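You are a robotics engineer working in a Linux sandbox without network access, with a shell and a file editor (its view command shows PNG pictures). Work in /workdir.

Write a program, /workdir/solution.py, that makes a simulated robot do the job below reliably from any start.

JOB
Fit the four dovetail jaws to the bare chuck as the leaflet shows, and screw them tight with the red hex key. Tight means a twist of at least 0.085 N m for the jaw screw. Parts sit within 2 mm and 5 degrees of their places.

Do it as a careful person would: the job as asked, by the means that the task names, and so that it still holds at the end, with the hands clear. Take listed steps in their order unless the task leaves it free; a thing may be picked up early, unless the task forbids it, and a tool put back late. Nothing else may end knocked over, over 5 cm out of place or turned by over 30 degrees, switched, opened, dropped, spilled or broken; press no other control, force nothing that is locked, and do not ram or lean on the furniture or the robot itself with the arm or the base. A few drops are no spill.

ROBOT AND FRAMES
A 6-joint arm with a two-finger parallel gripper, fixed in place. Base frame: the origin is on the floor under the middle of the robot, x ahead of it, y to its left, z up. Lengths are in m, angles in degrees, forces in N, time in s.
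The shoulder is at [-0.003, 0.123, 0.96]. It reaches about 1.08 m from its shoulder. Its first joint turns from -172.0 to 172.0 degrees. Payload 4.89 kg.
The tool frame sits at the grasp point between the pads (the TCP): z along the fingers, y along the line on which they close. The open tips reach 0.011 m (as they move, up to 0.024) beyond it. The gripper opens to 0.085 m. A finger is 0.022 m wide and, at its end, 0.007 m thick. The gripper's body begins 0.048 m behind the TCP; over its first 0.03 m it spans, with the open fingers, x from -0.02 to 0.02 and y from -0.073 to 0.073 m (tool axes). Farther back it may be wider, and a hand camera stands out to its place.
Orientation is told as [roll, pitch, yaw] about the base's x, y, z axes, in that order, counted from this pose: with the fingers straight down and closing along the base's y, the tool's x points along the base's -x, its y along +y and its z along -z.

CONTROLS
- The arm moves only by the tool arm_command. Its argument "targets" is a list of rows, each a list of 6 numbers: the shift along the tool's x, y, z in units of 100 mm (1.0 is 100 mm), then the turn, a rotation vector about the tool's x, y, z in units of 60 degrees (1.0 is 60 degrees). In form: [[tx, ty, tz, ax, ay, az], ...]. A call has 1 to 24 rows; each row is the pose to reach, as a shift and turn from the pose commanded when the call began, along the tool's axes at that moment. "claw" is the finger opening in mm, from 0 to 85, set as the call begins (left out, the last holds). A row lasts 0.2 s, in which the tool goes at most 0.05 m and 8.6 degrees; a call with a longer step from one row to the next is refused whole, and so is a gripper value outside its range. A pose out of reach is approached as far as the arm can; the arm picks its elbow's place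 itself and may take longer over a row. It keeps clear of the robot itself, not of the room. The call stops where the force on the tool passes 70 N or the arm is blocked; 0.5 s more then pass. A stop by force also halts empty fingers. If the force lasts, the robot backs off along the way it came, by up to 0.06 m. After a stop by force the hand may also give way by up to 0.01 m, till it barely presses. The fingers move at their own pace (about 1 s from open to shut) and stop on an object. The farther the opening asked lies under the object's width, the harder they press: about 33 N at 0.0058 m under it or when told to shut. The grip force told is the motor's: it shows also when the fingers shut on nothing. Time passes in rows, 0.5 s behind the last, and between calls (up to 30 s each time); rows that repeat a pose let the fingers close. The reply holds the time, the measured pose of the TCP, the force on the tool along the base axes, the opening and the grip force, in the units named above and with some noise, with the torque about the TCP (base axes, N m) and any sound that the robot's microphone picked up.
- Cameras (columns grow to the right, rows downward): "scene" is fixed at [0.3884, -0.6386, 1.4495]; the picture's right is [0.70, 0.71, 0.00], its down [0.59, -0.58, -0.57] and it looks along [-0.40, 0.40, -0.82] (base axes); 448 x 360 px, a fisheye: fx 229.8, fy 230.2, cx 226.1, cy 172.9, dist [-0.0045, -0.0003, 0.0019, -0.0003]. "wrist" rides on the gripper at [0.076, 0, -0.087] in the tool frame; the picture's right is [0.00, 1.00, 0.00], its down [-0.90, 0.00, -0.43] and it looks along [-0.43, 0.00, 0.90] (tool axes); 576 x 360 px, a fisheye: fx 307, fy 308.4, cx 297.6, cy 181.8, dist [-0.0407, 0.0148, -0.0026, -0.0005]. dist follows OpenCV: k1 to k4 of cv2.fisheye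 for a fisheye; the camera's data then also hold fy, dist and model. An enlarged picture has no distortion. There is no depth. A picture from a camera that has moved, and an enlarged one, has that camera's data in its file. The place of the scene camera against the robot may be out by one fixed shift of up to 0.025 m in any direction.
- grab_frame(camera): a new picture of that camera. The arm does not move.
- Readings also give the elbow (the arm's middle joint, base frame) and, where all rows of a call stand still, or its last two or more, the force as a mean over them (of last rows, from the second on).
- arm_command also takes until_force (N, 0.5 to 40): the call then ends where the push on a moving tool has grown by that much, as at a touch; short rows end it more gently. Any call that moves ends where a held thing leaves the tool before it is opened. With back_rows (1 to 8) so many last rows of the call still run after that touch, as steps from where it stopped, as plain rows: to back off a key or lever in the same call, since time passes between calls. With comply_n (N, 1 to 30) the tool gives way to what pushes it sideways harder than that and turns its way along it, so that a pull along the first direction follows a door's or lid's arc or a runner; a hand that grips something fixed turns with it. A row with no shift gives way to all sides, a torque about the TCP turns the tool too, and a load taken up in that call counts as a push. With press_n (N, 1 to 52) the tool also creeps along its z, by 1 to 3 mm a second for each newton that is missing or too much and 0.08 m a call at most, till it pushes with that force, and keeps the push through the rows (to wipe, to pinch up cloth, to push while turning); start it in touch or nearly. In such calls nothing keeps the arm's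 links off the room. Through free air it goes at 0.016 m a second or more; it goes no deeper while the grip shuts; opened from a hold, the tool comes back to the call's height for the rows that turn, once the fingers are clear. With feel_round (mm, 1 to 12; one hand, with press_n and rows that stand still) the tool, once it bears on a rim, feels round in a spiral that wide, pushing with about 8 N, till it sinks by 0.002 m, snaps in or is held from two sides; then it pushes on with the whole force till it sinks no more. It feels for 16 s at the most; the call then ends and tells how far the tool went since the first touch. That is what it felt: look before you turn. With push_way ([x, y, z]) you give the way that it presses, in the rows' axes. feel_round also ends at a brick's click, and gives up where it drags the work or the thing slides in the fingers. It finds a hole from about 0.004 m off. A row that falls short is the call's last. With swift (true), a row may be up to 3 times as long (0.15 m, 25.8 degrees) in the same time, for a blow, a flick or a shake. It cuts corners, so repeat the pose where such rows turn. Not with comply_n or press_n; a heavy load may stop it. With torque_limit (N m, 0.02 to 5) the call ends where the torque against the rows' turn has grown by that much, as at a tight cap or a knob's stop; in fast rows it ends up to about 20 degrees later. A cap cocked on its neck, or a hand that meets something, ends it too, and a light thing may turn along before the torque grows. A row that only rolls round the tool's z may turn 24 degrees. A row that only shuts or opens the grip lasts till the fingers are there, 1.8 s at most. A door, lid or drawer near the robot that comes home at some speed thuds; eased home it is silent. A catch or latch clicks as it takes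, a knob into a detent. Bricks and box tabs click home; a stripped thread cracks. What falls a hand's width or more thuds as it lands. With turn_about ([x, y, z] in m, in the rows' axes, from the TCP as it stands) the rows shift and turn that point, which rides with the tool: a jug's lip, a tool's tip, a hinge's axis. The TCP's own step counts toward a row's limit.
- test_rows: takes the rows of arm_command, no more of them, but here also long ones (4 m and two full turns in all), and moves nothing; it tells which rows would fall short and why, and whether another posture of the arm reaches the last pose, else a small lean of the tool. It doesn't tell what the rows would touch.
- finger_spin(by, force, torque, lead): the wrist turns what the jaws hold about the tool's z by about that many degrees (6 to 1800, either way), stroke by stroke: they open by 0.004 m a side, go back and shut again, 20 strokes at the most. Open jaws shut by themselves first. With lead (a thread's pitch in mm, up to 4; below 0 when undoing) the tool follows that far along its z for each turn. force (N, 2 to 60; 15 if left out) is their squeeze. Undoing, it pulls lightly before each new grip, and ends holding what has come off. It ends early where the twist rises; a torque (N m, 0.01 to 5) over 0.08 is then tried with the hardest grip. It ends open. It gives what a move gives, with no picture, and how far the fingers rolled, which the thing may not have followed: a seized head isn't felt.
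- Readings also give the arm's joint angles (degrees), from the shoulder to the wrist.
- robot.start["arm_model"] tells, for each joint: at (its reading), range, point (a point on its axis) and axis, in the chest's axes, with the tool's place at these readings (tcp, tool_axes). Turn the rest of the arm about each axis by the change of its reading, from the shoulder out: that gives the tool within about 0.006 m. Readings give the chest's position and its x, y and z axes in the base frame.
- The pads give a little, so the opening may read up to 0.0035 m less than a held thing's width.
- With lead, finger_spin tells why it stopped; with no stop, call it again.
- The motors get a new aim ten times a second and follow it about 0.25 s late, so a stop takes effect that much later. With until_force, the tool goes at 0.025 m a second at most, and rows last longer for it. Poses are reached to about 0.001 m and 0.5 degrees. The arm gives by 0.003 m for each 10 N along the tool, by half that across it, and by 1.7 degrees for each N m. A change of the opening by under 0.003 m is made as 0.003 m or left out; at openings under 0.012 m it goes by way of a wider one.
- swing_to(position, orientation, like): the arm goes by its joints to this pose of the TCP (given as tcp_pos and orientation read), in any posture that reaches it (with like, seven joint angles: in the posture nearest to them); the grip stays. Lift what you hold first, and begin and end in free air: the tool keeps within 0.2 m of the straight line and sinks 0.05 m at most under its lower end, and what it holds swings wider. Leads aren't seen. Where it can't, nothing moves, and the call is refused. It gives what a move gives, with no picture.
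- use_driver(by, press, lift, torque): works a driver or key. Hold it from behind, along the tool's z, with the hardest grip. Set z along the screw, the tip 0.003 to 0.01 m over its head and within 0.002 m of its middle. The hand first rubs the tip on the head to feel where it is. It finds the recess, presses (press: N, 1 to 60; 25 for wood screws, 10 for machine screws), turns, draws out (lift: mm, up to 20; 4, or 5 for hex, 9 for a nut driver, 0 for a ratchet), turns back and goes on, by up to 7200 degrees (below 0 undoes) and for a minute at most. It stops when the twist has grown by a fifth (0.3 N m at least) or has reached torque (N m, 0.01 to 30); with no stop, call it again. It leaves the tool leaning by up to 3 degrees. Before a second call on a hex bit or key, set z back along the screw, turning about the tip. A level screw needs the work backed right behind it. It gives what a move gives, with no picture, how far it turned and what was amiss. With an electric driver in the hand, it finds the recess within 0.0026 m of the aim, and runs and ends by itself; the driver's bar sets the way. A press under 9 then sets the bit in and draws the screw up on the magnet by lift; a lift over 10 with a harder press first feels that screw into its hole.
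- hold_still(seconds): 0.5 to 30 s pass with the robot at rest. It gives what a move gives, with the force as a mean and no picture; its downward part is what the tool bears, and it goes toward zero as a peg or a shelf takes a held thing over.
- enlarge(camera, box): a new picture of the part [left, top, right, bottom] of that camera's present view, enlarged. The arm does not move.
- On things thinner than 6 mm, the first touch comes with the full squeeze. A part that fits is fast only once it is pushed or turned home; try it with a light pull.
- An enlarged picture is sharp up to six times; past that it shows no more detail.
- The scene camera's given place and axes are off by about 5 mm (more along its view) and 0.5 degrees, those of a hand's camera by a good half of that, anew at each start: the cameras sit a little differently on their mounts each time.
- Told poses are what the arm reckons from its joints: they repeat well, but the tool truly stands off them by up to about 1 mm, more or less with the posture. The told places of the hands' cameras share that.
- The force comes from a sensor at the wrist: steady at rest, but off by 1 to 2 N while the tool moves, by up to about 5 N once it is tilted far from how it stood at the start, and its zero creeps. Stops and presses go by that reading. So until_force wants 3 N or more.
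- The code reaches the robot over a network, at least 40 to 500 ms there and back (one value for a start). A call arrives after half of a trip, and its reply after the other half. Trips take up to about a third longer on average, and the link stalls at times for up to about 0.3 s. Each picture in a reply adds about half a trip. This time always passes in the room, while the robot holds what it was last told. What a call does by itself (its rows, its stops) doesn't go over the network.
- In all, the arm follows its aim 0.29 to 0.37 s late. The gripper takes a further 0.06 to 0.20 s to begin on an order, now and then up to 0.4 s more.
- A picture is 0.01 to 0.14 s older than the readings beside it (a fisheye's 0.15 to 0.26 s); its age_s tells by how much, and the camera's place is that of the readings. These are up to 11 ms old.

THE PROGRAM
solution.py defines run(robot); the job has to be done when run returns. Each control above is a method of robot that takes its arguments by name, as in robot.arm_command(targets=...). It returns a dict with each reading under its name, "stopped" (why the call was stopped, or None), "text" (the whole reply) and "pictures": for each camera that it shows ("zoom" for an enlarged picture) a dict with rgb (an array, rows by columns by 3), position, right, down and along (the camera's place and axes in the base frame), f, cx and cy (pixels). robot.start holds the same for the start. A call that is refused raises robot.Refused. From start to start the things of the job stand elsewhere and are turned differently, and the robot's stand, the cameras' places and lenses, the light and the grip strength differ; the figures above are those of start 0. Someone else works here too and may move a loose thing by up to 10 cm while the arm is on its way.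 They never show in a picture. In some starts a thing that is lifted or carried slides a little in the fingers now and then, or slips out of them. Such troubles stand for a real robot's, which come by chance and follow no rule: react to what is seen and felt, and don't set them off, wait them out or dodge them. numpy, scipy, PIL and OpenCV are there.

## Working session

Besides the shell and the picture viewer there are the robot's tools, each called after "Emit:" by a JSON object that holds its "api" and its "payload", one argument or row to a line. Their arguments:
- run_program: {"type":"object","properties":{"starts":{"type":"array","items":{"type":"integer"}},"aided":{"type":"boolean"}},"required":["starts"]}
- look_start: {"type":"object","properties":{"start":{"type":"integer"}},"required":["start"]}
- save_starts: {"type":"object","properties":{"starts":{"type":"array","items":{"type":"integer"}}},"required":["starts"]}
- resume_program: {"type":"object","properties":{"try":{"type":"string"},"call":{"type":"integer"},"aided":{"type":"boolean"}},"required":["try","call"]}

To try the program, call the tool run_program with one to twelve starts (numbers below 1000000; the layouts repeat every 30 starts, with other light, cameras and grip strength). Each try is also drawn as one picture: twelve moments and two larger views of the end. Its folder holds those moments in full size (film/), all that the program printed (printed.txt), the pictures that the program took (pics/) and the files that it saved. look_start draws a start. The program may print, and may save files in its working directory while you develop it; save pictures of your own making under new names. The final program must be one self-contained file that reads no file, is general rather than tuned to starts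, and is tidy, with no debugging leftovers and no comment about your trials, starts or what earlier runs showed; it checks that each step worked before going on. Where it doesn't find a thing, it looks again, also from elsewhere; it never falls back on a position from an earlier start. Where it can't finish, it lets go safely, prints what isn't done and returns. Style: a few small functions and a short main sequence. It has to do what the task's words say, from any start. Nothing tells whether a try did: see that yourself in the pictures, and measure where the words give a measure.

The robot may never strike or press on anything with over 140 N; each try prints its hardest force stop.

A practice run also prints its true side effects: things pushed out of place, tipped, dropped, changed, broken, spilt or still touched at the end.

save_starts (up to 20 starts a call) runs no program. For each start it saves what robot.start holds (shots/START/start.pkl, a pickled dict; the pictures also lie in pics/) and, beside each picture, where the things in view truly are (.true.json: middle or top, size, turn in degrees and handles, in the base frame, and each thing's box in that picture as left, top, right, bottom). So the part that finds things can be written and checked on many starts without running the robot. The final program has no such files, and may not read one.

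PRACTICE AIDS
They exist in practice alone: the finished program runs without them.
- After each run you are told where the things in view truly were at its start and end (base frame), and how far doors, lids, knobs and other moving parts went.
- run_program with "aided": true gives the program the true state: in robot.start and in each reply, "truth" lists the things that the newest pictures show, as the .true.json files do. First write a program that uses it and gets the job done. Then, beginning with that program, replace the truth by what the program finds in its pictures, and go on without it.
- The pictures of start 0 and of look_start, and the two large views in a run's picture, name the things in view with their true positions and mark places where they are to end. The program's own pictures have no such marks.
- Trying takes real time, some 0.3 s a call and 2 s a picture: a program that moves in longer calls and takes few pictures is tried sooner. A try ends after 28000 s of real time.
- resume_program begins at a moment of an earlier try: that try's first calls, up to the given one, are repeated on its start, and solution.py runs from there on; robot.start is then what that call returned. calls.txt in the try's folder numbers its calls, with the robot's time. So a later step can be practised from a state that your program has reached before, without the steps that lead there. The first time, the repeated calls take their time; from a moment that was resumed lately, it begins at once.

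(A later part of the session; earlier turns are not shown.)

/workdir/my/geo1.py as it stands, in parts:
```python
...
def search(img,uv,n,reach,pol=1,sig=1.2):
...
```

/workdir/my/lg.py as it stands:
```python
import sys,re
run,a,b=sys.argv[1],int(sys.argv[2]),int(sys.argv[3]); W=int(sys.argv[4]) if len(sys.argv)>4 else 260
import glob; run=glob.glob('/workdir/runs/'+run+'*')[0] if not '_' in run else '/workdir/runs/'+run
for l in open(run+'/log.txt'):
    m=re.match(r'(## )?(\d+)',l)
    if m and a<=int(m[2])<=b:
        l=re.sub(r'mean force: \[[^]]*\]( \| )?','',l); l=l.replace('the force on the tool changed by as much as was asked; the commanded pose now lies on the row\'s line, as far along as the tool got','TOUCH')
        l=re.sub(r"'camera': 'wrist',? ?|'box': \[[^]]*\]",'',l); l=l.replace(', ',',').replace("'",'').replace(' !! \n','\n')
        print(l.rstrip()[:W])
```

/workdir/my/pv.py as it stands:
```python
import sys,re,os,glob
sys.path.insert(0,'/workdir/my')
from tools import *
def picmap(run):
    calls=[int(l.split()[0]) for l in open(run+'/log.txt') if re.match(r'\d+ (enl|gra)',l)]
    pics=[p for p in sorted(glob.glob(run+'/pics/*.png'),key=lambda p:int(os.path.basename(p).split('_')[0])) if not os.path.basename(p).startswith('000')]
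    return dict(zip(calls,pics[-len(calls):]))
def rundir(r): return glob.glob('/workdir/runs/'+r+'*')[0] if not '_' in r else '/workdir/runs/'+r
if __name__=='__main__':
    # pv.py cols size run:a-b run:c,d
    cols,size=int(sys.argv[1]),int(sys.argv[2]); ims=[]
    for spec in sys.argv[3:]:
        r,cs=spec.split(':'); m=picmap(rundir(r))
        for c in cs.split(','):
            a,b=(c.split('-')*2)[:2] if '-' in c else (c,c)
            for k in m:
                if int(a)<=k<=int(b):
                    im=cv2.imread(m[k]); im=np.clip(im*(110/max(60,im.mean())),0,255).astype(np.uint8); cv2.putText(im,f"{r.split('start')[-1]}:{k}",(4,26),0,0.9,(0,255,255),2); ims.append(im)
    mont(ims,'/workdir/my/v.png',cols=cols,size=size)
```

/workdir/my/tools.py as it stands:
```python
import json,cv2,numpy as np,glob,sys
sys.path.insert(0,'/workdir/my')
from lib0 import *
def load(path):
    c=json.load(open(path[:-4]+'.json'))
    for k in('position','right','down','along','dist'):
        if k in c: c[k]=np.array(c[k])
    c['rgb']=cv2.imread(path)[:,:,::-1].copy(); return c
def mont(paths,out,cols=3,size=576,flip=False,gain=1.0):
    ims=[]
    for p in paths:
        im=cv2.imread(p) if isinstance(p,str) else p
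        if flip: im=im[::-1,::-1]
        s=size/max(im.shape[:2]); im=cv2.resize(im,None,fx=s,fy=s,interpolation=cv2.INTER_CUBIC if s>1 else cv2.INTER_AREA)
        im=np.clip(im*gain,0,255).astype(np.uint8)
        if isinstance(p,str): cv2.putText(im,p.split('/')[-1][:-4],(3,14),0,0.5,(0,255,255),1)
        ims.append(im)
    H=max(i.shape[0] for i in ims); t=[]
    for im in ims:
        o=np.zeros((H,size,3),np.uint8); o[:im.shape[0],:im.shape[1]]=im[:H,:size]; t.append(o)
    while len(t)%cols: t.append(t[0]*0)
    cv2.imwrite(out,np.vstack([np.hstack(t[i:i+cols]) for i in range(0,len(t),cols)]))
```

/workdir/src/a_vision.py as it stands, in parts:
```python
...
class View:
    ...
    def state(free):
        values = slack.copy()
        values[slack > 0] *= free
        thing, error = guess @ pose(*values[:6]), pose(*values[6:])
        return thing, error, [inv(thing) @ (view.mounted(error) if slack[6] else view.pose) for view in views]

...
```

```bash
cd /workdir; for s in 1 2; do echo "== $s"; grep -B7 "left the tool" runs/014_start$s/log.txt | grep -v "^##" | sed 's/mean force[^]]*]//; s/, /,/g' | cut -c1-190; done
```

```text
== 1
57 arm {'claw': 24,'n': 4} t74.2 p[0.714,0.2206,0.8032] o[0.0,-0.1,-4.0] F[0.2,-0.3,0.6] T[0.04,0.02,0.03] w0.024 g0.0 j6 11.4
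58 arm {'n': 2} t75.3 p[0.7145,0.2214,0.8043] o[0.0,-0.1,-4.0] F[0.2,-0.6,0.1] T[0.08,0.02,0.02] w0.024 g0.0 j6 11.5
59 arm {'n': 2} t76.4 p[0.7144,0.2214,0.8032] o[0.0,-0.1,-4.0] F[0.0,-0.4,0.4] T[0.05,-0.01,0.02] w0.024 g0.0 j6 11.5
60 arm {'n': 2} t77.6 p[0.7144,0.2215,0.8044] o[0.0,-0.1,-4.0] F[0.0,-0.2,0.3] T[0.02,-0.02,0.02] w0.024 g0.1 j6 11.5
61 arm {'until_force': 8,'n': 3} t79.5 p[0.7141,0.2208,0.7789] o[0.0,-0.1,-4.0] F[0.3,-0.2,0.0] T[0.03,0.02,0.01] w0.024 g0.0 j6 11.5
62 arm {'claw': 0,'n': 1} t80.8 p[0.714,0.221,0.7791] o[0.1,-0.1,-4.0] F[0.0,0.6,0.4] T[0.05,-0.01,0.01] w0.0128 g26.8 j6 11.4 !! 
63 arm {'n': 6} t82.4 p[0.7138,0.2211,0.8706] o[0.0,-0.1,-4.0] F[0.0,0.0,-0.6] T[0.0,-0.01,-0.01] w0.0 g21.1 j6 11.5 !! stopped in row 5: the held thing left the tool; the commanded pose is 
--
137 arm {'claw': 24,'n': 4} t181.8 p[0.4852,0.3073,0.802] o[-0.2,-31.9,45.2] F[1.1,0.3,0.0] T[-0.03,0.13,0.05] w0.024 g0.0 j6 -27.7
138 arm {'n': 2} t182.9 p[0.4858,0.3083,0.8018] o[-0.2,-31.9,45.1] F[0.9,0.7,-0.1] T[-0.08,0.09,0.04] w0.024 g0.0 j6 -27.6
139 arm {'n': 2} t184.1 p[0.4859,0.3081,0.803] o[-0.2,-31.9,45.1] F[1.2,0.4,-0.3] T[-0.02,0.12,0.06] w0.024 g0.1 j6 -27.6
140 arm {'n': 2} t185.2 p[0.4853,0.3071,0.802] o[-0.1,-31.9,45.1] F[1.2,0.5,-0.3] T[-0.03,0.12,0.06] w0.024 g0.0 j6 -27.7
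141 arm {'until_force': 8,'n': 3} t187.1 p[0.4953,0.3181,0.7808] o[-0.2,-31.9,45.1] F[1.2,0.6,0.1] T[-0.09,0.13,0.06] w0.024 g0.1 j6 -26.6
142 arm {'claw': 0,'n': 1} t188.4 p[0.4954,0.318,0.7812] o[-0.2,-32.0,45.1] F[1.7,0.0,1.3] T[-0.06,0.09,0.04] w0.0128 g27.2 j6 -26.6 !! 
143 arm {'n': 7} t190.3 p[0.4962,0.3177,0.8791] o[-0.2,-32.0,45.2] F[0.7,0.7,-0.3] T[-0.07,0.07,0.01] w0.0 g22.4 j6 -26.7 !! stopped in row 6: the held thing left the tool; the commanded pos
== 2
27 arm {'claw': 24,'n': 4} t38.2 p[0.7759,0.218,0.8032] o[0.1,0.0,-49.5] F[-0.5,0.2,0.1] T[-0.04,-0.06,0.0] w0.0243 g0.1 j6 56.1
28 arm {'n': 2} t39.4 p[0.7773,0.217,0.8034] o[0.1,0.0,-49.5] F[-0.8,-0.2,-0.5] T[0.02,-0.12,0.0] w0.0243 g0.0 j6 56.0
29 arm {'n': 2} t40.6 p[0.7771,0.2181,0.8045] o[0.1,0.0,-49.5] F[-0.3,-0.3,-0.6] T[0.04,-0.06,-0.01] w0.0243 g0.1 j6 56.1
30 arm {'n': 2} t41.9 p[0.776,0.2178,0.8035] o[0.1,0.0,-49.5] F[-0.2,0.2,-0.6] T[-0.02,-0.03,-0.01] w0.0243 g0.1 j6 56.1
31 arm {'until_force': 8,'n': 3} t43.9 p[0.777,0.217,0.7789] o[0.1,0.0,-49.5] F[-0.7,0.2,-0.2] T[-0.02,-0.13,0.01] w0.0243 g0.1 j6 56.0
32 arm {'claw': 0,'n': 1} t45.3 p[0.7769,0.217,0.7789] o[-0.4,0.2,-49.5] F[-1.0,-0.7,0.1] T[0.02,-0.06,0.0] w0.0127 g32.9 j6 56.1 !! 
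33 arm {'n': 7} t47.2 p[0.7767,0.2175,0.8791] o[-0.3,0.2,-49.5] F[0.1,-0.1,-1.0] T[0.01,0.02,-0.04] w0.0 g23.7 j6 56.1 !! stopped in row 7: the held thing left the tool; the commanded pose i
--
157 arm {'claw': 50,'n': 4} t245.2 p[0.6633,0.065,0.8038] o[0.0,-0.1,-1.8] F[-0.4,-0.8,-0.5] T[0.13,-0.04,-0.01] w0.0505 g0.0 j6 -4.8
158 arm {'n': 2} t246.5 p[0.6632,0.065,0.804] o[0.0,-0.1,-1.8] F[-0.7,-0.8,-0.4] T[0.12,-0.09,-0.01] w0.0505 g0.1 j6 -4.8
159 arm {'n': 2} t247.7 p[0.6622,0.0648,0.8042] o[0.0,-0.1,-1.8] F[-1.1,-0.4,-0.2] T[0.07,-0.15,-0.01] w0.0505 g0.0 j6 -4.8
160 arm {'n': 2} t248.9 p[0.6636,0.0653,0.8033] o[0.0,-0.1,-1.8] F[-0.4,-0.3,-0.2] T[0.07,-0.06,-0.04] w0.0505 g0.1 j6 -4.8
161 arm {'until_force': 8,'n': 3} t250.9 p[0.6624,0.064,0.7791] o[0.0,-0.1,-1.8] F[-0.1,0.5,-0.6] T[-0.05,-0.02,0.01] w0.0505 g0.1 j6 -4.9
162 arm {'claw': 0,'n': 1} t252.5 p[0.6624,0.0641,0.7792] o[0.0,-0.1,-2.0] F[-1.1,0.8,-0.5] T[-0.11,-0.18,0.02] w0.0373 g32.9 j6 -4.7 !! 
163 arm {'n': 6} t254.4 p[0.6626,0.0644,0.8794] o[0.0,-0.2,-2.0] F[-0.5,-0.4,-0.7] T[0.07,-0.06,-0.04] w0.0024 g1.2 j6 -4.7 !! stopped in row 6: the held thing left the tool; the commanded p
```

```bash
cd /workdir; python3 my/lg.py 014_start2 162 166 700; python3 my/lg.py 014_start2 33 35 600;  python3 my/lg.py 014_start2 53 56 600; python3 my/lg.py 014_start1 63 65 600;python3 my/lg.py 014_start1 143 145 600; python3 my/pv.py 3 530 014_start1:64,144 014_start2:34,55,164,169-172
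```

```text
162 arm {claw: 0,n: 1} t252.5 p[0.6624,0.0641,0.7792] o[0.0,-0.1,-2.0] F[-1.1,0.8,-0.5] T[-0.11,-0.18,0.02] w0.0373 g32.9 j6 -4.7
163 arm {n: 6} t254.4 p[0.6626,0.0644,0.8794] o[0.0,-0.2,-2.0] F[-0.5,-0.4,-0.7] T[0.07,-0.06,-0.04] w0.0024 g1.2 j6 -4.7 !! stopped in row 6: the held thing left the tool; the commanded pose is now the measured one
## 163 t254 MISHAP stopped in row 6: the held thing left the tool; the commanded pose is now the measured one
164 gra {} jaw [0.78,0.107,0.829] y91.0 t0 z[0.815,0.842]; jaw [0.72,0.062,0.752] y8.0 t163 z[0.734,0.771]; jaw [0.813,0.075,0.829] y0.0 t0 z[0.815,0.842]; jaw [0.78,0.042,0.829] y-90.0 t0 z[0.815,0.842]; screw [0.605,-0.095,0.774] y175.0 t0 z[0.765,0.783]; screw [0.651,-0.099,0.774] y175.0 t0 z[0.765,0.783]; screw [0.697,-0.103,0.774] y175.0 t0 z[0.765,0.783]; screw [0.743,-0.107,0.774] y175.0 t0 z[0.765,0.783]; rack [0.697,-0.103,0.758] y-95.0 t0 z[0.74,0.777]; key [0.797,-0.111,0.797] y-95.0 t0 z[0.744,0.85]
165 arm {claw: 24,n: 1} t256.0 p[0.6626,0.0644,0.8792] o[0.0,-0.1,-2.0] F[-0.6,-0.2,-0.4] T[0.04,-0.09,-0.04] w0.024 g0.1 j6 -4.7
166 arm {n: 2} t257.2 p[0.6623,0.0644,0.9051] o[0.0,-0.1,-2.0] F[-0.7,0.7,-0.2] T[-0.07,-0.11,0.0] w0.024 g0.0 j6 -4.7
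33 arm {n: 7} t47.2 p[0.7767,0.2175,0.8791] o[-0.3,0.2,-49.5] F[0.1,-0.1,-1.0] T[0.01,0.02,-0.04] w0.0 g23.7 j6 56.1 !! stopped in row 7: the held thing left the tool; the commanded pose is now the measured one
## 33 t47 MISHAP stopped in row 7: the held thing left the tool; the commanded pose is now the measured one
34 gra {} jaw [0.666,0.163,0.753] y-158.0 t0 z[0.74,0.767]; jaw [0.652,0.065,0.753] y178.0 t0 z[0.74,0.767]; jaw [0.902,0.047,0.753] y119.0 t0 z[0.74,0.767]; jaw [0.772,0.239,0.756] y161.0 t10 z[0.737,0.776]; screw [0.605,-0.095,0.774] y175.0 t0 z[0.765,0.783]; screw [0.651,-0.099,0.774] y175.0 t0 z[0.765,0.783]; screw [0.697,-0.103,0.774] y175.0 t0 z[0.765,0.783]; screw [0.743,-0.107,0.774] y175.0 t0 z[0.765,0.783]; key [0.797,-0.111,0.797] y-95.0 t0 z[0.744,0.85]; rack [0.697,-0.103,0.758] y-95.0 t0 z[0.74,0.777]
35 arm {claw: 24,n: 1} t49.0 p[0.7767,0.2177,0.8795] o[-0.4,0.2,-49.5] F[0.3,0.0,-1.3] T[-0.01,0.05,-0.04] w0.024 g0.1 j6 56.1
53 arm {until_force: 8,n: 3} t72.6 p[0.6754,0.1663,0.7793] o[0.1,0.2,-67.9] F[-0.8,0.1,-0.2] T[0.01,-0.11,-0.01] w0.0235 g0.0 j6 70.8
54 arm {claw: 0,n: 1} t74.1 p[0.6754,0.1663,0.7793] o[0.1,0.2,-67.9] F[-0.7,0.2,-0.2] T[-0.02,-0.09,-0.01] w0.0 g26.8 j6 70.8
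## 54 t74 MISHAP the fingers did not close on the jaw
55 gra {} jaw [0.681,0.259,0.753] y-153.0 t0 z[0.74,0.767]; jaw [0.652,0.065,0.753] y178.0 t0 z[0.74,0.767]; jaw [0.902,0.047,0.753] y119.0 t0 z[0.74,0.767]; jaw [0.774,0.239,0.753] y167.0 t0 z[0.74,0.767]; screw [0.605,-0.095,0.774] y175.0 t0 z[0.765,0.783]; screw [0.651,-0.099,0.774] y175.0 t0 z[0.765,0.783]; screw [0.697,-0.103,0.774] y175.0 t0 z[0.765,0.783]; screw [0.743,-0.107,0.774] y175.0 t0 z[0.765,0.783]; rack [0.697,-0.103,0.758] y-95.0 t0 z[0.74,0.777]; key [0.797,-0.111,0.797] y-95.0 t0 z[0.744,0.85]
56 arm {claw: 24,n: 1} t75.7 p[0.6754,0.1663,0.7793] o[0.1,0.2,-67.9] F[-0.6,0.3,-0.1] T[-0.03,-0.08,0.0] w0.024 g0.0 j6 70.8
63 arm {n: 6} t82.4 p[0.7138,0.2211,0.8706] o[0.0,-0.1,-4.0] F[0.0,0.0,-0.6] T[0.0,-0.01,-0.01] w0.0 g21.1 j6 11.5 !! stopped in row 5: the held thing left the tool; the commanded pose is now the measured one
## 63 t82 MISHAP stopped in row 5: the held thing left the tool; the commanded pose is now the measured one
64 gra {} jaw [0.721,0.233,0.753] y117.0 t0 z[0.74,0.767]; jaw [0.511,0.32,0.753] y-45.0 t0 z[0.74,0.767]; jaw [0.68,0.042,0.829] y-90.0 t0 z[0.815,0.842]; jaw [0.814,0.185,0.753] y30.0 t0 z[0.74,0.767]; screw [0.606,-0.068,0.774] y-174.0 t0 z[0.765,0.783]; screw [0.652,-0.062,0.774] y-174.0 t0 z[0.765,0.783]; screw [0.697,-0.057,0.774] y-174.0 t0 z[0.765,0.783]; screw [0.743,-0.052,0.774] y-174.0 t0 z[0.765,0.783]; key [0.797,-0.046,0.797] y-84.0 t0 z[0.744,0.85]; rack [0.697,-0.057,0.758] y-84.0 t0 z[0.74,0.777]
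65 arm {claw: 24,n: 1} t83.8 p[0.7139,0.2212,0.871] o[0.0,-0.1,-4.0] F[-0.2,-0.3,-0.5] T[0.03,-0.05,0.01] w0.024 g0.0 j6 11.5
143 arm {n: 7} t190.3 p[0.4962,0.3177,0.8791] o[-0.2,-32.0,45.2] F[0.7,0.7,-0.3] T[-0.07,0.07,0.01] w0.0 g22.4 j6 -26.7 !! stopped in row 6: the held thing left the tool; the commanded pose is now the measured one
## 143 t190 MISHAP stopped in row 6: the held thing left the tool; the commanded pose is now the measured one
144 gra {} jaw [0.68,0.108,0.829] y90.0 t0 z[0.815,0.842]; jaw [0.315,0.314,0.312] y67.0 t80 z[0.274,0.349]; jaw [0.68,0.042,0.829] y-90.0 t0 z[0.815,0.842]; jaw [0.713,0.075,0.829] y0.0 t0 z[0.815,0.842]; rack [0.697,-0.057,0.758] y-84.0 t0 z[0.74,0.777]
145 arm {claw: 24,n: 1} t191.9 p[0.4962,0.3178,0.8792] o[-0.2,-31.9,45.2] F[0.5,0.5,-0.4] T[-0.04,0.04,0.01] w0.024 g0.0 j6 -26.7 !! heard: thud
```

View /workdir/my/v.png

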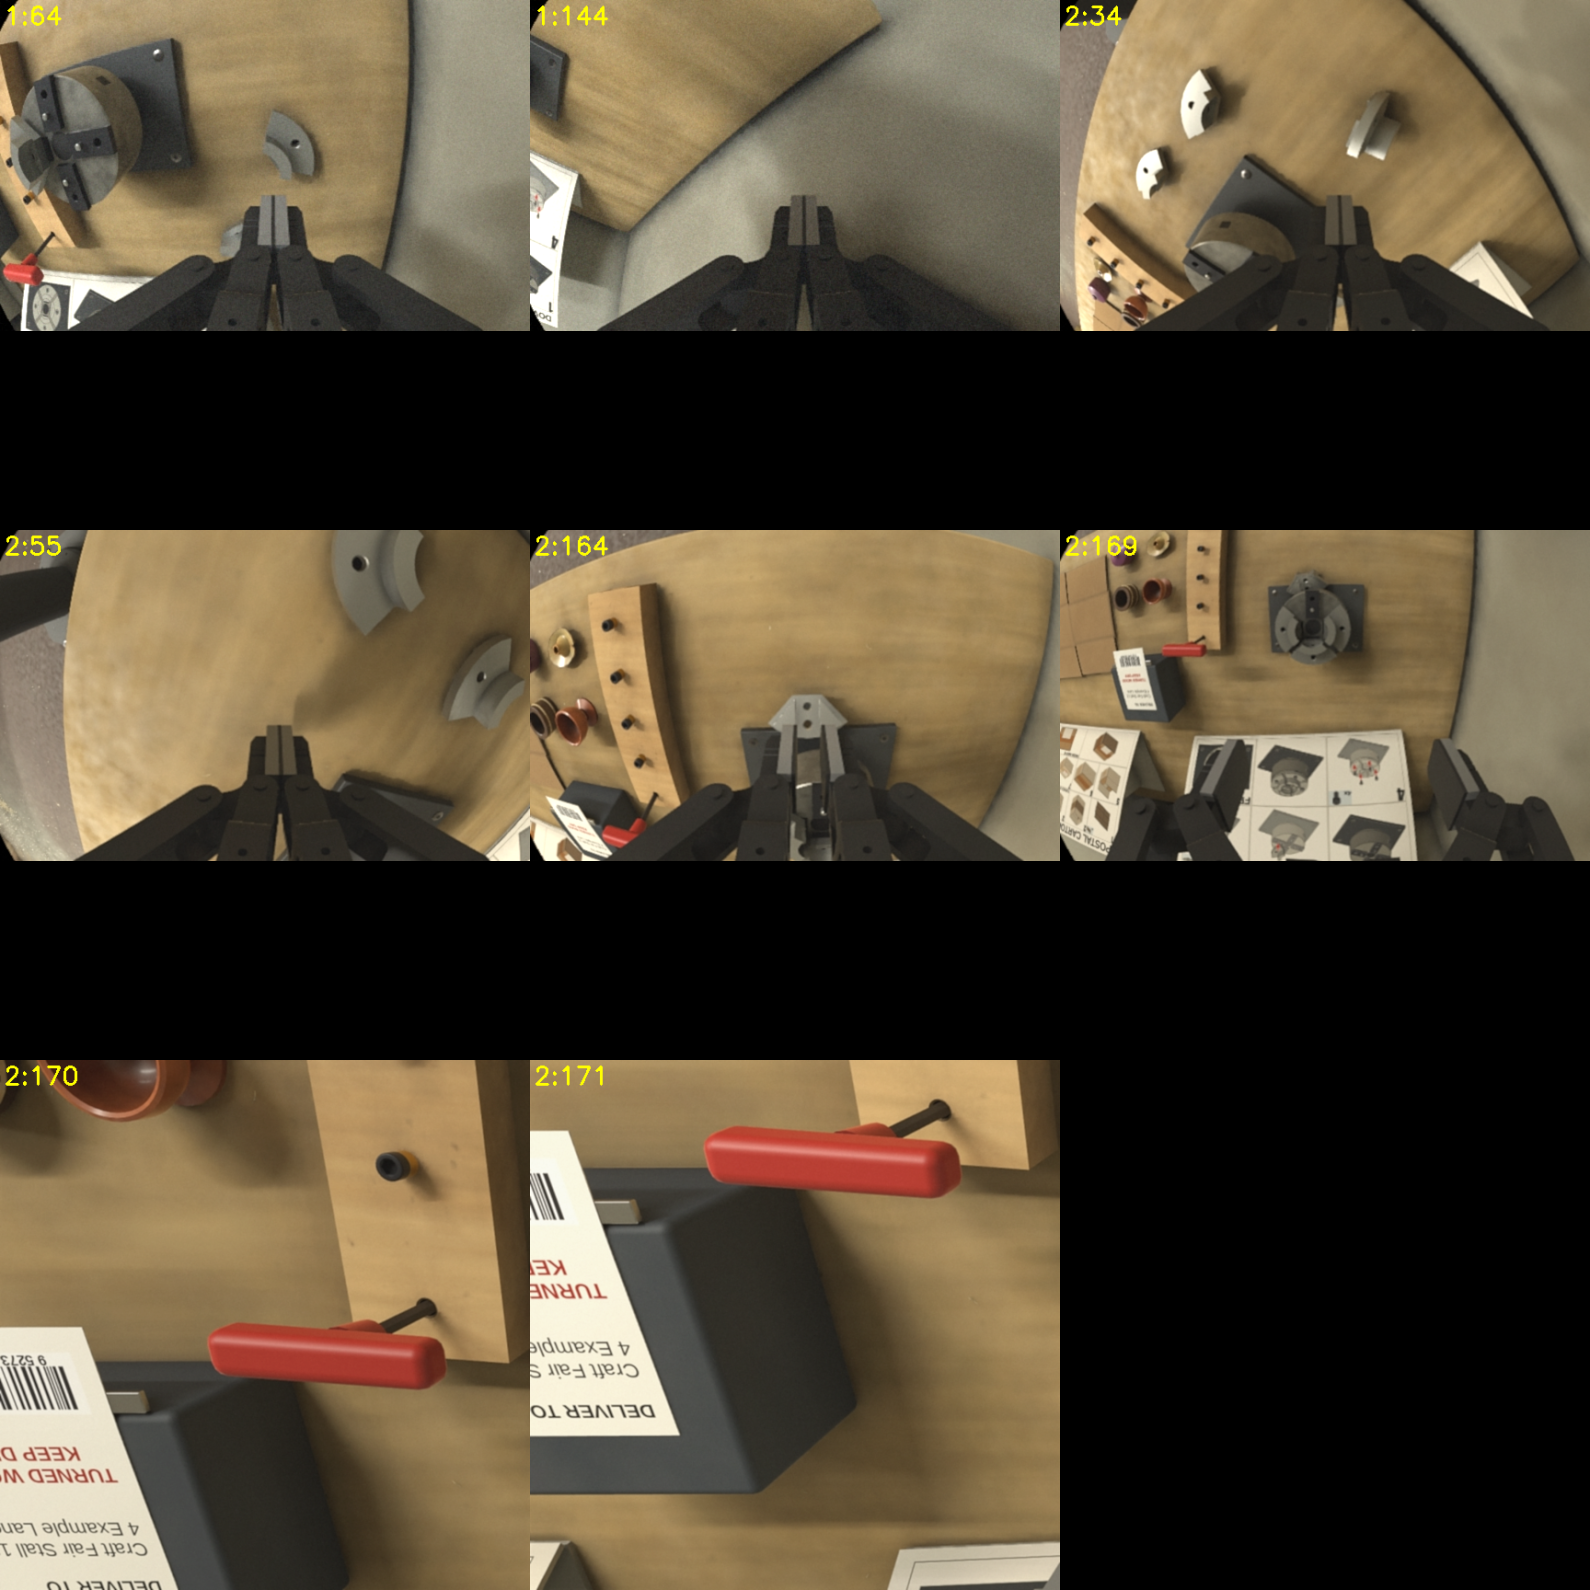

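```bash
cd /workdir; for s in 0 3 5 7 9 13; do echo "== $s"; grep "^##" runs/014_start$s/log.txt | grep -v "read_jaw\|find_chuck\|limits\|read_key\|held_jaw\|calibrate\|pressed" | cut -d' ' -f2,4- | cut -c1-75 | paste - - | column -t -s$'\t'; done
```

```text
== 0
== 3
== 5
== 7
== 9
== 13bash: column: command not found
bash: column: command not found
bash: column: command not found
bash: column: command not found
bash: column: command not found
bash: column: command not found
```

```bash
cd /workdir; cat > my/dg.py <<'EOF'
import sys,re,glob
# dg.py RUNPREFIX starts regex  -> compact debug lines
for s in sys.argv[2].split(','):
    out=[]
    for l in open(f'/workdir/runs/{sys.argv[1]}_start{s}/log.txt'):
        if l.startswith('##') and re.search(sys.argv[3],l):
            w=l.split(); out.append(' '.join([w[1]]+w[3:]).replace('0.0 0.0 ','').replace('-0.0','0').replace('0.0 ','0 ')[:int(sys.argv[4]) if len(sys.argv)>4 else 90])
    print('==',s,' | '.join(out))
EOF
python3 my/dg.py 014 0,3,5,7,9,13 ' (touch|felt|MISHAP|NOT|early|key back|key plan|plan|hole)'; python3 my/dg.py 014 0,3,5,7,9,13 'held_screw|seated' 55
```

```text
== 0 25 plan 1.032 <813.4 380.1 740 -83.4> 24 0 (16.088 9.517 0.728) | 50 touch <0 -0.5 -3.8 0.2 -0.1 0.1> | 51 felt <1.1 -0.5 0 0.8 -0.8 0.0> | 55 plan 1.361 <574.2 270.5 740 -4.4> 24 0 (13.763 108.177 0.490) | 76 touch <0.3 0.5 -2.8 0 0.2 -0.2> | 77 felt <0.9 -0.5 1.9 -2.3 -0.9 -1.6> | 81 plan 1.319 <757.5 313.9 740 -171.4> 24 0 (14.401 95.849 0.633) | 104 touch <0 0 -0.6 0.4 -0.1 0.1> | 108 plan 1.500 <921.5 167.1 740 127.6> 24 0 (3.558 146.000 0.759) | 134 touch <-0.2 0.7 -4.8 0.2 -0.2 -0.3> | 135 felt <1.3 0.2 2.7 1.5 0 1.4> | 145 hole <40.1 0 11.0 0.4> | 167 touch <0.7 0.1 0.9 0 -0.4 -0.3> | 168 felt <0.2 1.6 7.2 0.6 -0.2 0.7> | 175 hole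 <39.9 0.6 11.0 0.8> | 197 touch <-0.4 -0.3 7.4 -0.3 0.3 0.0> | 203 hole <39.8 0.5 11.0 0.1> | 224 touch <0.1 -0.5 7.9 -0.2 0.1 0.0> | 230 hole <39.8 0.1 11.0 1.1> | 252 touch <0.3 0.4 8.1 0.1 -0.1 0.1> | 259 key plan (0.312 1.709 1.709 3.105 3.105 4.501 4.502 5.897 5.898 0.288 1.684 1.684 3.08 | 272 key back <0.2 0.2 0.1 -0>
== 3 28 plan 1.120 <672.1 262.8 740 -115.9> 24 0 (10.019 35.894 0.538) | 38 MISHAP the fingers did not close on the jaw | 54 plan 1.106 <711.6 179.7 740 -119.5> 24 0 (2.314 31.855 0.549) | 75 touch <-0.2 -0.1 -0.7 -0.4 -0.2 0.0> | 79 plan 1.095 <692.1 -79.3 740 101.1> 24 0 (-17.282 -28.406 0.519) | 102 touch <-0.2 0.4 -0.2 -0.1 -0.1 -0.3> | 106 plan 1.196 <840.7 255.5 740 -140.8> 24 0 (7.932 58.729 0.691) | 129 touch <-0.1 -0.2 -0.4 -0.1 -0.2 -0.1> | 133 NOT SEATED | 133 plan 12.186 <958.8 70.7 740 13.3> 24 -32 (5.137 80.344 0.805) | 154 plan 1.271 <743.6 235.0 740 -179.9> 24 0 (8.654 -81.396 0.591) | 159 MISHAP the jaw is not where it was | 170 plan 1.234 <744.6 228.8 740 168.7> 24 0 (8.517 -70.195 0.592) | 193 touch <0.4 0.4 -4.3 0.3 0.1 -0.1> | 194 felt <-0.3 -0.7 0.9 -0.9 -0.4 -0.8> | 206 hole <39.9 0.3 11.0 0.1> | 228 touch <-0.1 0.4 7.3 0.1 -0.1 0.0> | 235 hole <40.4 0.3 11.0 -0.1> | 257 touch <-0.3 -0.6 7.9 0.2 0 0.2> | 263 hole <40.2 0.2 11.0 -0.1> | 284 touch <-0.3 0.1 7.8 0 0.3 -0.3> | 290 hole <39.4 -0.4 11.0 -0.4> | 314 touch <0.1 -0.1 8.2 -0.2 0 -0.1> | 321 key plan (inf inf inf inf inf inf inf inf inf inf inf inf inf inf inf inf inf inf) (-1
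== 5 26 plan 1.122 <649.4 111.7 740 -130.7> 24 0 (-3.955 36.706 0.470) | 47 touch <0.2 -0.3 0 -0.2 0.1 -0.3> | 51 plan 1.311 <555.4 309.0 740 15.4> 24 0 (18.652 93.264 0.496) | 72 touch <-0.3 0.4 -3.3 0 0.3 -0.2> | 73 felt <-0.4 -0.4 1.5 -0.7 -0.5 -1.7> | 77 plan 1.156 <796.7 390.5 740 -119.3> 24 0 (17.616 46.867 0.706) | 98 touch <0.3 -0.3 -2.7 0 -0.2 0.2> | 99 felt <-0.1 0.6 0.9 1.9 -0.6 -0.6> | 103 NOT SEATED | 103 plan 1.241 <837.2 364.9 740 -1.8> 24 0 (15.755 -72.435 0.772) | 126 touch <-0.5 -0.1 -3.5 0 0.4 -0.1> | 127 felt <-0.3 0.1 1.7 2.0 0.4 -0.6> | 137 hole <39.7 -0.1 11.0 0.4> | 156 touch <-0.8 1.3 8.1 -0.1 -0.4 -0.1> | 163 hole <39.4 0.2 11.0 0> | 185 touch <0.7 -0.7 0.4 -0.2 -0.3 0.1> | 186 felt <-0.9 -1.1 8.4 -0.1 -0.3 0.1> | 192 hole <39.6 -0.2 11.0 -0.1> | 211 touch <-0.3 -0.1 7.7 -0.3 -0.2 -0.2> | 217 hole <40.1 0.4 11.0 1.1> | 239 touch <0 0.5 7.7 0.1 0 0.0> | 246 key plan (0.306 1.703 1.703 3.099 3.099 4.495 4.495 5.924 5.892 0.294 1.690 1.690 3.08 | 259 key back <-0.1 0.5 0 0.1 0 0>
== 7 25 plan 1.302 <291.1 573.1 740 56.3> 24 0 (55.632 -90.706 0.531) | 48 touch <0.4 0.3 0.1 0.2 -0.2 0.1> | 52 plan 1.600 <438.3 586.8 740 -94.4> 24 0 (44.908 -130.650 0.567) | 75 touch <0.4 0.2 -3.2 -0.4 -0.1 -0.2> | 76 felt <0.5 0.5 0.9 -1.1 -2.0 -1.0> | 80 plan 8.370 <499.8 930.8 740 -123.9> 50 -24 (57.468 1.266 0.798) | 99 plan 1.037 <211.9 656.4 740 -15.2> 24 0 (63.553 -11.237 0.563) | 123 touch <-0.1 -0.1 -2.1 0 0.1 0.1> | 124 felt <-1.7 0.2 3.1 1.0 0.4 0.9> | 128 NOT SEATED | 128 plan 9.370 <560 763.4 740 14.6> 24 -8 (45.591 -58.769 0.799) | 148 plan 1.299 <408.9 529.3 740 -135.2> 24 0 (44.484 89.694 0.500) | 168 touch <-0.2 -0.6 -0.1 0 -0.2 -0.3> | 178 hole <39.8 -0.2 11.0 0.0> | 200 touch <-0.8 0.2 7.6 -0.2 -0.1 0.1> | 207 hole <40.5 0.4 11.0 0.7> | 229 touch <-1.7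 0.7 6.0 0 -0.2 0.1> | 235 hole <39.9 0.3 11.0 0.5> | 257 touch <0 -0.1 6.4 -0.2 -0.2 0.3> | 263 hole <40.3 0.1 11.0 0.5> | 285 touch <-0.5 0 7.8 0.5 0.2 -0.2> | 292 key plan (0.346 1.742 1.743 3.138 3.140 4.534 4.536 5.929 5.933 0.254 1.649 1.650 3.04 | 305 key back <-0.1 -0.1 -32.6 0>
== 9 24 plan 1.138 <567.5 207.2 740 -125.0> 24 0 (6.232 41.281 0.416) | 44 touch <-0.3 0.1 0.3 -0.2 0 0.0> | 48 plan 1.312 <601.8 334.1 740 -157.0> 24 0 (19.469 -93.488 0.502) | 71 touch <-0.3 -0.1 0.2 -0.1 0.2 0.0> | 75 plan 5.305 <820.5 405.4 740 -161.9> 24 -8 (16.640 -91.496 0.724) | 95 plan 1.285 <496.4 95.0 740 -0.2> 24 0 (-4.787 85.375 0.356) | 118 touch <-0.1 -0.1 -2.3 -0.4 -0.3 0.1> | 119 felt <-0.3 -0.4 1.4 -2.3 0.4 -0.2> | 123 plan 9.713 <664.5 208.5 740 142.7> 50 -16 (13.893 50.087 0.479) | 140 plan 1.299 <563.5 134.8 740 179.8> 24 0 (0.223 -89.614 0.385) | 159 touch <-0.2 0.7 -2.9 -0.3 0 -0.1> | 160 felt <-0.4 -0.7 1.1 -1.4 0.7 -2.0> | 170 hole <39.7 0.1 11.0 0.1> | 192 touch <0.1 -0.6 7.8 0 -0.1 0.1> | 199 hole <39.6 -0.3 11.0 -0.1> | 221 touch <0.2 -1.0 6.6 -0.1 -0.1 0.0> | 227 hole <40.4 0.3 11.0 -0.6> | 246 touch <0 -0.2 7.7 0.2 -0.1 -0.2> | 252 hole <39.4 0.2 11.0 0.9> | 274 touch <0.4 0.5 6.4 0 -0.2 0.1> | 281 key plan (0.379 1.774 1.776 3.170 3.173 4.565 4.570 5.960 5.967 0.221 1.616 1.618 3.01 | 294 key back <0 0.3 0 0>
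== 13 22 plan 1.277 <731.2 322.2 740 -158.0> 24 0 (15.130 83.156 0.611) | 45 touch <0.4 0.4 -0.4 0.1 -0.2 -0.1> | 49 plan 1.210 <913.3 255.5 740 161.6> 24 0 (8.785 -62.854 0.764) | 71 touch <-0.2 0.2 0 0.1 0.1 -0.1> | 75 plan 1.299 <575.0 157.9 740 15.8> 24 0 (3.311 77.558 0.451) | 98 touch <-0.4 0.1 0 0 0.2 0.3> | 102 plan 5.972 <627.5 415.7 740 -127.8> 24 -8 (21.650 -120.812 0.583) | 122 plan 1.227 <564.2 335.3 740 179.9> 24 0 (21.801 -68.055 0.474) | 144 touch <-0.2 0 0.3 -0.3 0.3 -0.1> | 154 hole <39.7 -0.1 11.0 -0.2> | 176 touch <-0.3 0.1 6.7 0 -0.2 -0.2> | 183 hole <39.8 0.1 11.0 0.3> | 205 touch <0.7 -0.9 8.1 0.2 0 -0.1> | 211 hole <40 -0.1 11.0 -1.1> | 233 touch <0.6 0.3 7.8 -0.4> | 239 hole <39.6 0.1 11.0 -0.3> | 258 touch <0.3 -0.3 7.8 0.1 -0.2 -0.3> | 265 key plan (0.371 1.766 1.768 3.162 3.164 4.557 4.561 5.952 5.958 0.229 1.625 1.626 3.02 | 278 key back <0 0.1 0.2 0>
== 0 55 seated 0.822 <0.2 -0.8 1.1 0.1 0.1 0.6> | 81 seated 0.873 <-0.2 0.2 1.2 -0.4 0.5 0.7> | 108 seated 0.814 <0 -0.5 1.7 0.7 0.5 0> | 139 seated 0.831 <0 -0.8 0.7 0.6 0.2 1.1> | 145 seated 0.941 <0.1 -0.2 1.0 0.2 0.8 0.3> | 157 held_screw 0.800 <-0.2 -0.4 0.3 0> | 161 held_screw 0.800 <0.6 0.7 -0 0> | 175 seated 0.983 <0 0.1 1.5 0.2 1.1 0.7> | 187 held_screw 0.700 <-0.2 -0.3 0.2 0> | 191 held_screw 0.500 <0.9 -0.3 -0.1 0 0.3 0.0> | 203 seated 0.839 <-1.0 0.5 2.1 0 0.5 -0.2> | 214 held_screw 0.950 <0 0.3 -0.2 0> | 218 held_screw 1.000 <0.1 0.3 -0.2 0.0> | 230 seated 0.941 <0 -0.4 1.2 0.5 0.8 0.9> | 242 held_screw 0.750 <0.3 -0.5 -0.2 0> | 246 held_screw 0.800 <-0.3 -0 0.3 0.0>
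== 3 79 seated 0.831 <0 -0.3 0.6 -0.2 0.3 0.2> | 106 seated 0.941 <-0.2 0.4 0.3 -0.2 0.5 -0.3> | 133 seated 0.780 <-0.4 -0.6 3.0 1.6 0.9 -0.9> | 198 seated 0.771 <-0.4 -0.2 0.4 -0.1 0.4 -0.4> | 206 seated 0.932 <-0.2 0.2 0.7 0 0.8 0.1> | 218 held_screw 0.900 <0.1 0.4 0 0 0.4 0> | 222 held_screw 0.700 <0.7 0 -0.2 0> | 235 seated 0.992 <0.1 0.4 0.5 0 0.9 -0.2> | 247 held_screw 0.700 <0.3 0.5 0 0 0.3 0> | 251 held_screw 0.600 <0.2 -0.1 0 0 0.1 0.0> | 263 seated 0.856 <-0.8 0.3 2.2 0.1 0.8 -0.3> | 275 held_screw 0.950 <-0.5 -0.5 --0.3 0.0> | 279 held_screw 1.000 <0.3 -0.2 0 0 -0.3 0> | 290 seated 0.949 <-0.6 -0.2 0.7 0 0.6 -0.4> | 303 held_screw 0.800 <-0.4 0.3 0.3 0> | 308 held_screw 0.300 <0.7 -0.1 -0.1 0 0.3 0>
== 5 51 seated 0.814 <-0.6 -0.5 0.1 -0.1 0.4 0.7> | 77 seated 0.898 <-0.6 -0.1 -0.1 -0.1 0.4 -0.1> | 103 seated 0.831 <-0.8 -0.9 1.8 1.2 1.1 -0.6> | 131 seated 0.839 <-0.5 -0.3 -0.1 0.3 0.4 1.1> | 137 seated 0.941 <-0.6 -0.3 0.2 0.1 0.6 0.3> | 149 held_screw 0.800 <-0.3 -0.1 0 0 0.4 0> | 153 held_screw 0.500 <1.1 0.7 -0 0.0> | 163 seated 0.992 <-1.0 0.2 0.1 0 0.7 0> | 175 held_screw 0.700 <0 -0.1 0 0 0.3 0.0> | 179 held_screw 0.450 <1.2 -0.5 --0.3 0> | 192 seated 0.822 <-1.0 -0.2 1.5 0.1 0.8 -0.1> | 201 held_screw 0.950 <0.2 0.3 -0.2 0> | 205 held_screw 1.000 <-0.7 0.2 0 0 -0.2 0.0> | 217 seated 0.958 <-0.3 -0.2 -0.2 0.3 0.6 0.9> | 229 held_screw 0.850 <0.4 -0.2 0 0 0.4 0> | 233 held_screw 0.800 <-0.1 0 0.4 0.0>
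== 7 52 seated 0.814 <-0.5 -0.5 0.2 -0.2 0.3 0.2> | 80 seated 0.949 <0.5 -0.3 0.3 -0.1 0.6 0.6> | 128 seated 0.822 <-0.4 -0.7 1.7 0.9 0.9 0.2> | 172 seated 0.864 <0.2 -0.3 -0.1 0.2 0.4 0.6> | 178 seated 0.949 <-0.7 -0.1 -0.2 0.1 0.6 0> | 190 held_screw 0.800 <0.7 -0.3 0 0 0.3 0> | 194 held_screw 0.900 <-0.5 0.1 0 0 0.5 0> | 207 seated 0.992 <0 0.2 0.9 0.6> | 219 held_screw 0.750 <0 -0.5 -0.4 0> | 223 held_screw 0.400 <1.0 -0.1 0 0 -0.2 0.0> | 235 seated 0.847 <-0.6 -0.1 1.2 0 0.7 0.5> | 247 held_screw 0.950 <-0.2 0.6 0 0 -0.3 0.0> | 251 held_screw 0.950 <0.2 0.1 -0.3 0.0> | 263 seated 0.915 <-0.1 -0.2 0.1 0.3 0.7 0.4> | 275 held_screw 0.650 <-0.5 -0.3 0 0 0.3 0.0> | 279 held_screw 0.700 <0.2 0 0 0 0.2 0>
== 9 48 seated 0.814 <-0.3 0.1 0.3 -0.1 0.4 0.4> | 75 seated 0.932 <-0.3 -0.6 -0.3 -0.1 0.5 -0.1> | 123 seated 0.890 <0.1 -0.2 -0.1 -0.2 0.4 -0.3> | 164 seated 0.822 <-0.2 -0.3 -0.4 0.8> | 170 seated 0.949 <-1.0 0 -0.5 0.1 0.7 0.1> | 182 held_screw 0.900 <0.1 0.4 0.4 0> | 186 held_screw 0.700 <0.5 -0.4 -0.3 0.0> | 199 seated 1.000 <-1.0 -0.1 -0.2 0 0.9 -0.1> | 211 held_screw 0.900 <0 0.4 0 0 0.4 0.0> | 215 held_screw 0.400 <1.1 0 -0.1 0 0 0> | 227 seated 0.847 <-0.3 0.8 1.4 0.1 0.7 -0.8> | 239 held_screw 0.850 <-0.1 -0.3 0 0 0.1 0> | 243 held_screw 1.000 <0.2 -0.3 -0.4 0> | 252 seated 0.907 <-0.6 -0.1 0.2 0.5 0.3 0.6> | 264 held_screw 0.900 <0 0.3 0.4 0> | 268 held_screw 0.550 <0.1 0.2 0 0 -0.3 0.0>
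== 13 49 seated 0.822 <-0.4 -0.5 0.7 -0.2 0.2 0.1> | 75 seated 0.915 <-0.1 0 0.5 -0.1 0.6 0.1> | 102 seated 0.864 <0.1 0.3 0.5 -0.6 0.6 -0.8> | 148 seated 0.780 <-0.3 0.2 0.5 -0.3 0.1 -0.4> | 154 seated 0.941 <-0.3 0 0.7 -0.2 0.7 -0.1> | 166 held_screw 0.900 <-0.5 0.3 0 0 0.4 0> | 170 held_screw 0.800 <0.9 0.1 0 0.0> | 183 seated 1.000 <-0.2 0 1.3 0.2 1.1 0.2> | 195 held_screw 0.950 <0.4 0.3 -0.3 0> | 199 held_screw 0.650 <0.6 -0.1 -0.3 0.0> | 211 seated 0.831 <-0.8 0.7 1.9 0 0.8 -1.4> | 223 held_screw 0.850 <-0.7 -0.1 0 0 0.1 0> | 227 held_screw 0.950 <0.9 0 0.1 0 -0.3 0.0> | 239 seated 0.949 <-0.4 0.2 0.7 -0.2 0.5 -0.2> | 251 held_screw 0.900 <-0.2 0.4 0.4 0> | 255 held_screw 0.900 <-0.2 -0.1 0 0 0.2 0.0>
```

```bash
cd /workdir; python3 my/lg.py 014_start7 296 307 200; python3 - <<'EOF'
import pickle
for s in (0,3,5,7,9,13): print(s,pickle.load(open(f'/workdir/runs/014_start{s}/state.pkl','rb'))['call'])
EOF
python3 my/pv.py 5 320 014_start0:271 014_start5:258 014_start7:304 014_start9:293 014_start13:277 014_start0:145,175,203,230 014_start3:133
```

```text
296 enl {} jaw [0.475,0.699,0.829] y135.0 t0 z[0.815,0.842]; jaw [0.475,0.652,0.829] y-134.0 t0 z[0.815,0.842]; jaw [0.521,0.652,0.829] y-45.0 t0 z[0.815,0.842]; jaw [0.522,0.699,0.829] y46.0 t0 z[0.8
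## 296 t441 read_key 1.000 <635.5 591.0 850.0 0.0 0.0 140.0>
297 arm {claw: 30,n: 2} t442.5 p[0.6353,0.5914,0.8814] o[-0.1,0.0,-40.0] F[0.9,-0.5,0.0] T[0.07,0.13,0.01] w0.0305 g0.1 j6 76.5
298 arm {n: 2} t443.7 p[0.6355,0.5916,0.8828] o[-0.1,0.0,-40.0] F[0.7,0.2,-0.4] T[-0.03,0.09,-0.01] w0.0305 g0.0 j6 76.5
299 arm {n: 2} t444.9 p[0.6359,0.5906,0.8817] o[-0.1,0.0,-40.0] F[0.2,0.4,-0.4] T[-0.05,0.03,-0.01] w0.0305 g0.0 j6 76.4
300 arm {n: 2} t446.2 p[0.6353,0.5915,0.8819] o[-0.1,0.0,-40.0] F[0.2,-0.2,-0.3] T[0.04,0.04,-0.02] w0.0305 g0.2 j6 76.5
301 arm {until_force: 8,n: 3} t448.8 p[0.6355,0.5908,0.8421] o[-0.1,0.0,-40.0] F[0.3,0.3,0.4] T[-0.05,0.06,0.01] w0.0305 g0.1 j6 76.4
302 arm {claw: 0,n: 1} t450.4 p[0.6355,0.5908,0.8422] o[-0.1,0.0,-40.0] F[0.2,0.2,0.5] T[-0.03,0.04,0.0] w0.0157 g39.6 j6 76.4
303 arm {n: 4} t452.2 p[0.6351,0.5903,0.8921] o[-0.1,0.0,-40.0] F[0.2,0.5,-0.8] T[-0.06,0.04,-0.01] w0.0157 g39.5 j6 76.4
304 enl {} jaw [0.475,0.699,0.829] y135.0 t0 z[0.815,0.842]; jaw [0.475,0.652,0.829] y-134.0 t0 z[0.815,0.842]; jaw [0.521,0.652,0.829] y-45.0 t0 z[0.815,0.842]; jaw [0.522,0.699,0.829] y46.0 t0 z[0.8
305 arm {until_force: 4,n: 4} t454.3 p[0.6356,0.5907,0.8748] o[-0.1,0.0,-40.0] F[0.3,-0.1,0.8] T[0.01,0.06,0.0] w0.0157 g40.0 j6 76.4 !! stopped in row 2: TOUCH
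## 305 t454 key back <-0.1 -0.1 -32.6 -0.0 0.0 0.0>
306 arm {claw: 30,n: 1} t455.7 p[0.6356,0.5907,0.8748] o[-0.1,0.0,-40.0] F[0.0,-0.3,0.1] T[0.05,0.01,0.0] w0.0305 g0.0 j6 76.4
307 arm {n: 3} t457.1 p[0.6357,0.5911,0.9247] o[-0.1,0.0,-40.0] F[0.2,0.3,-0.3] T[-0.02,0.04,-0.03] w0.0305 g0.0 j6 76.4
0 259
3 321
5 246
7 292
9 281
13 265
```

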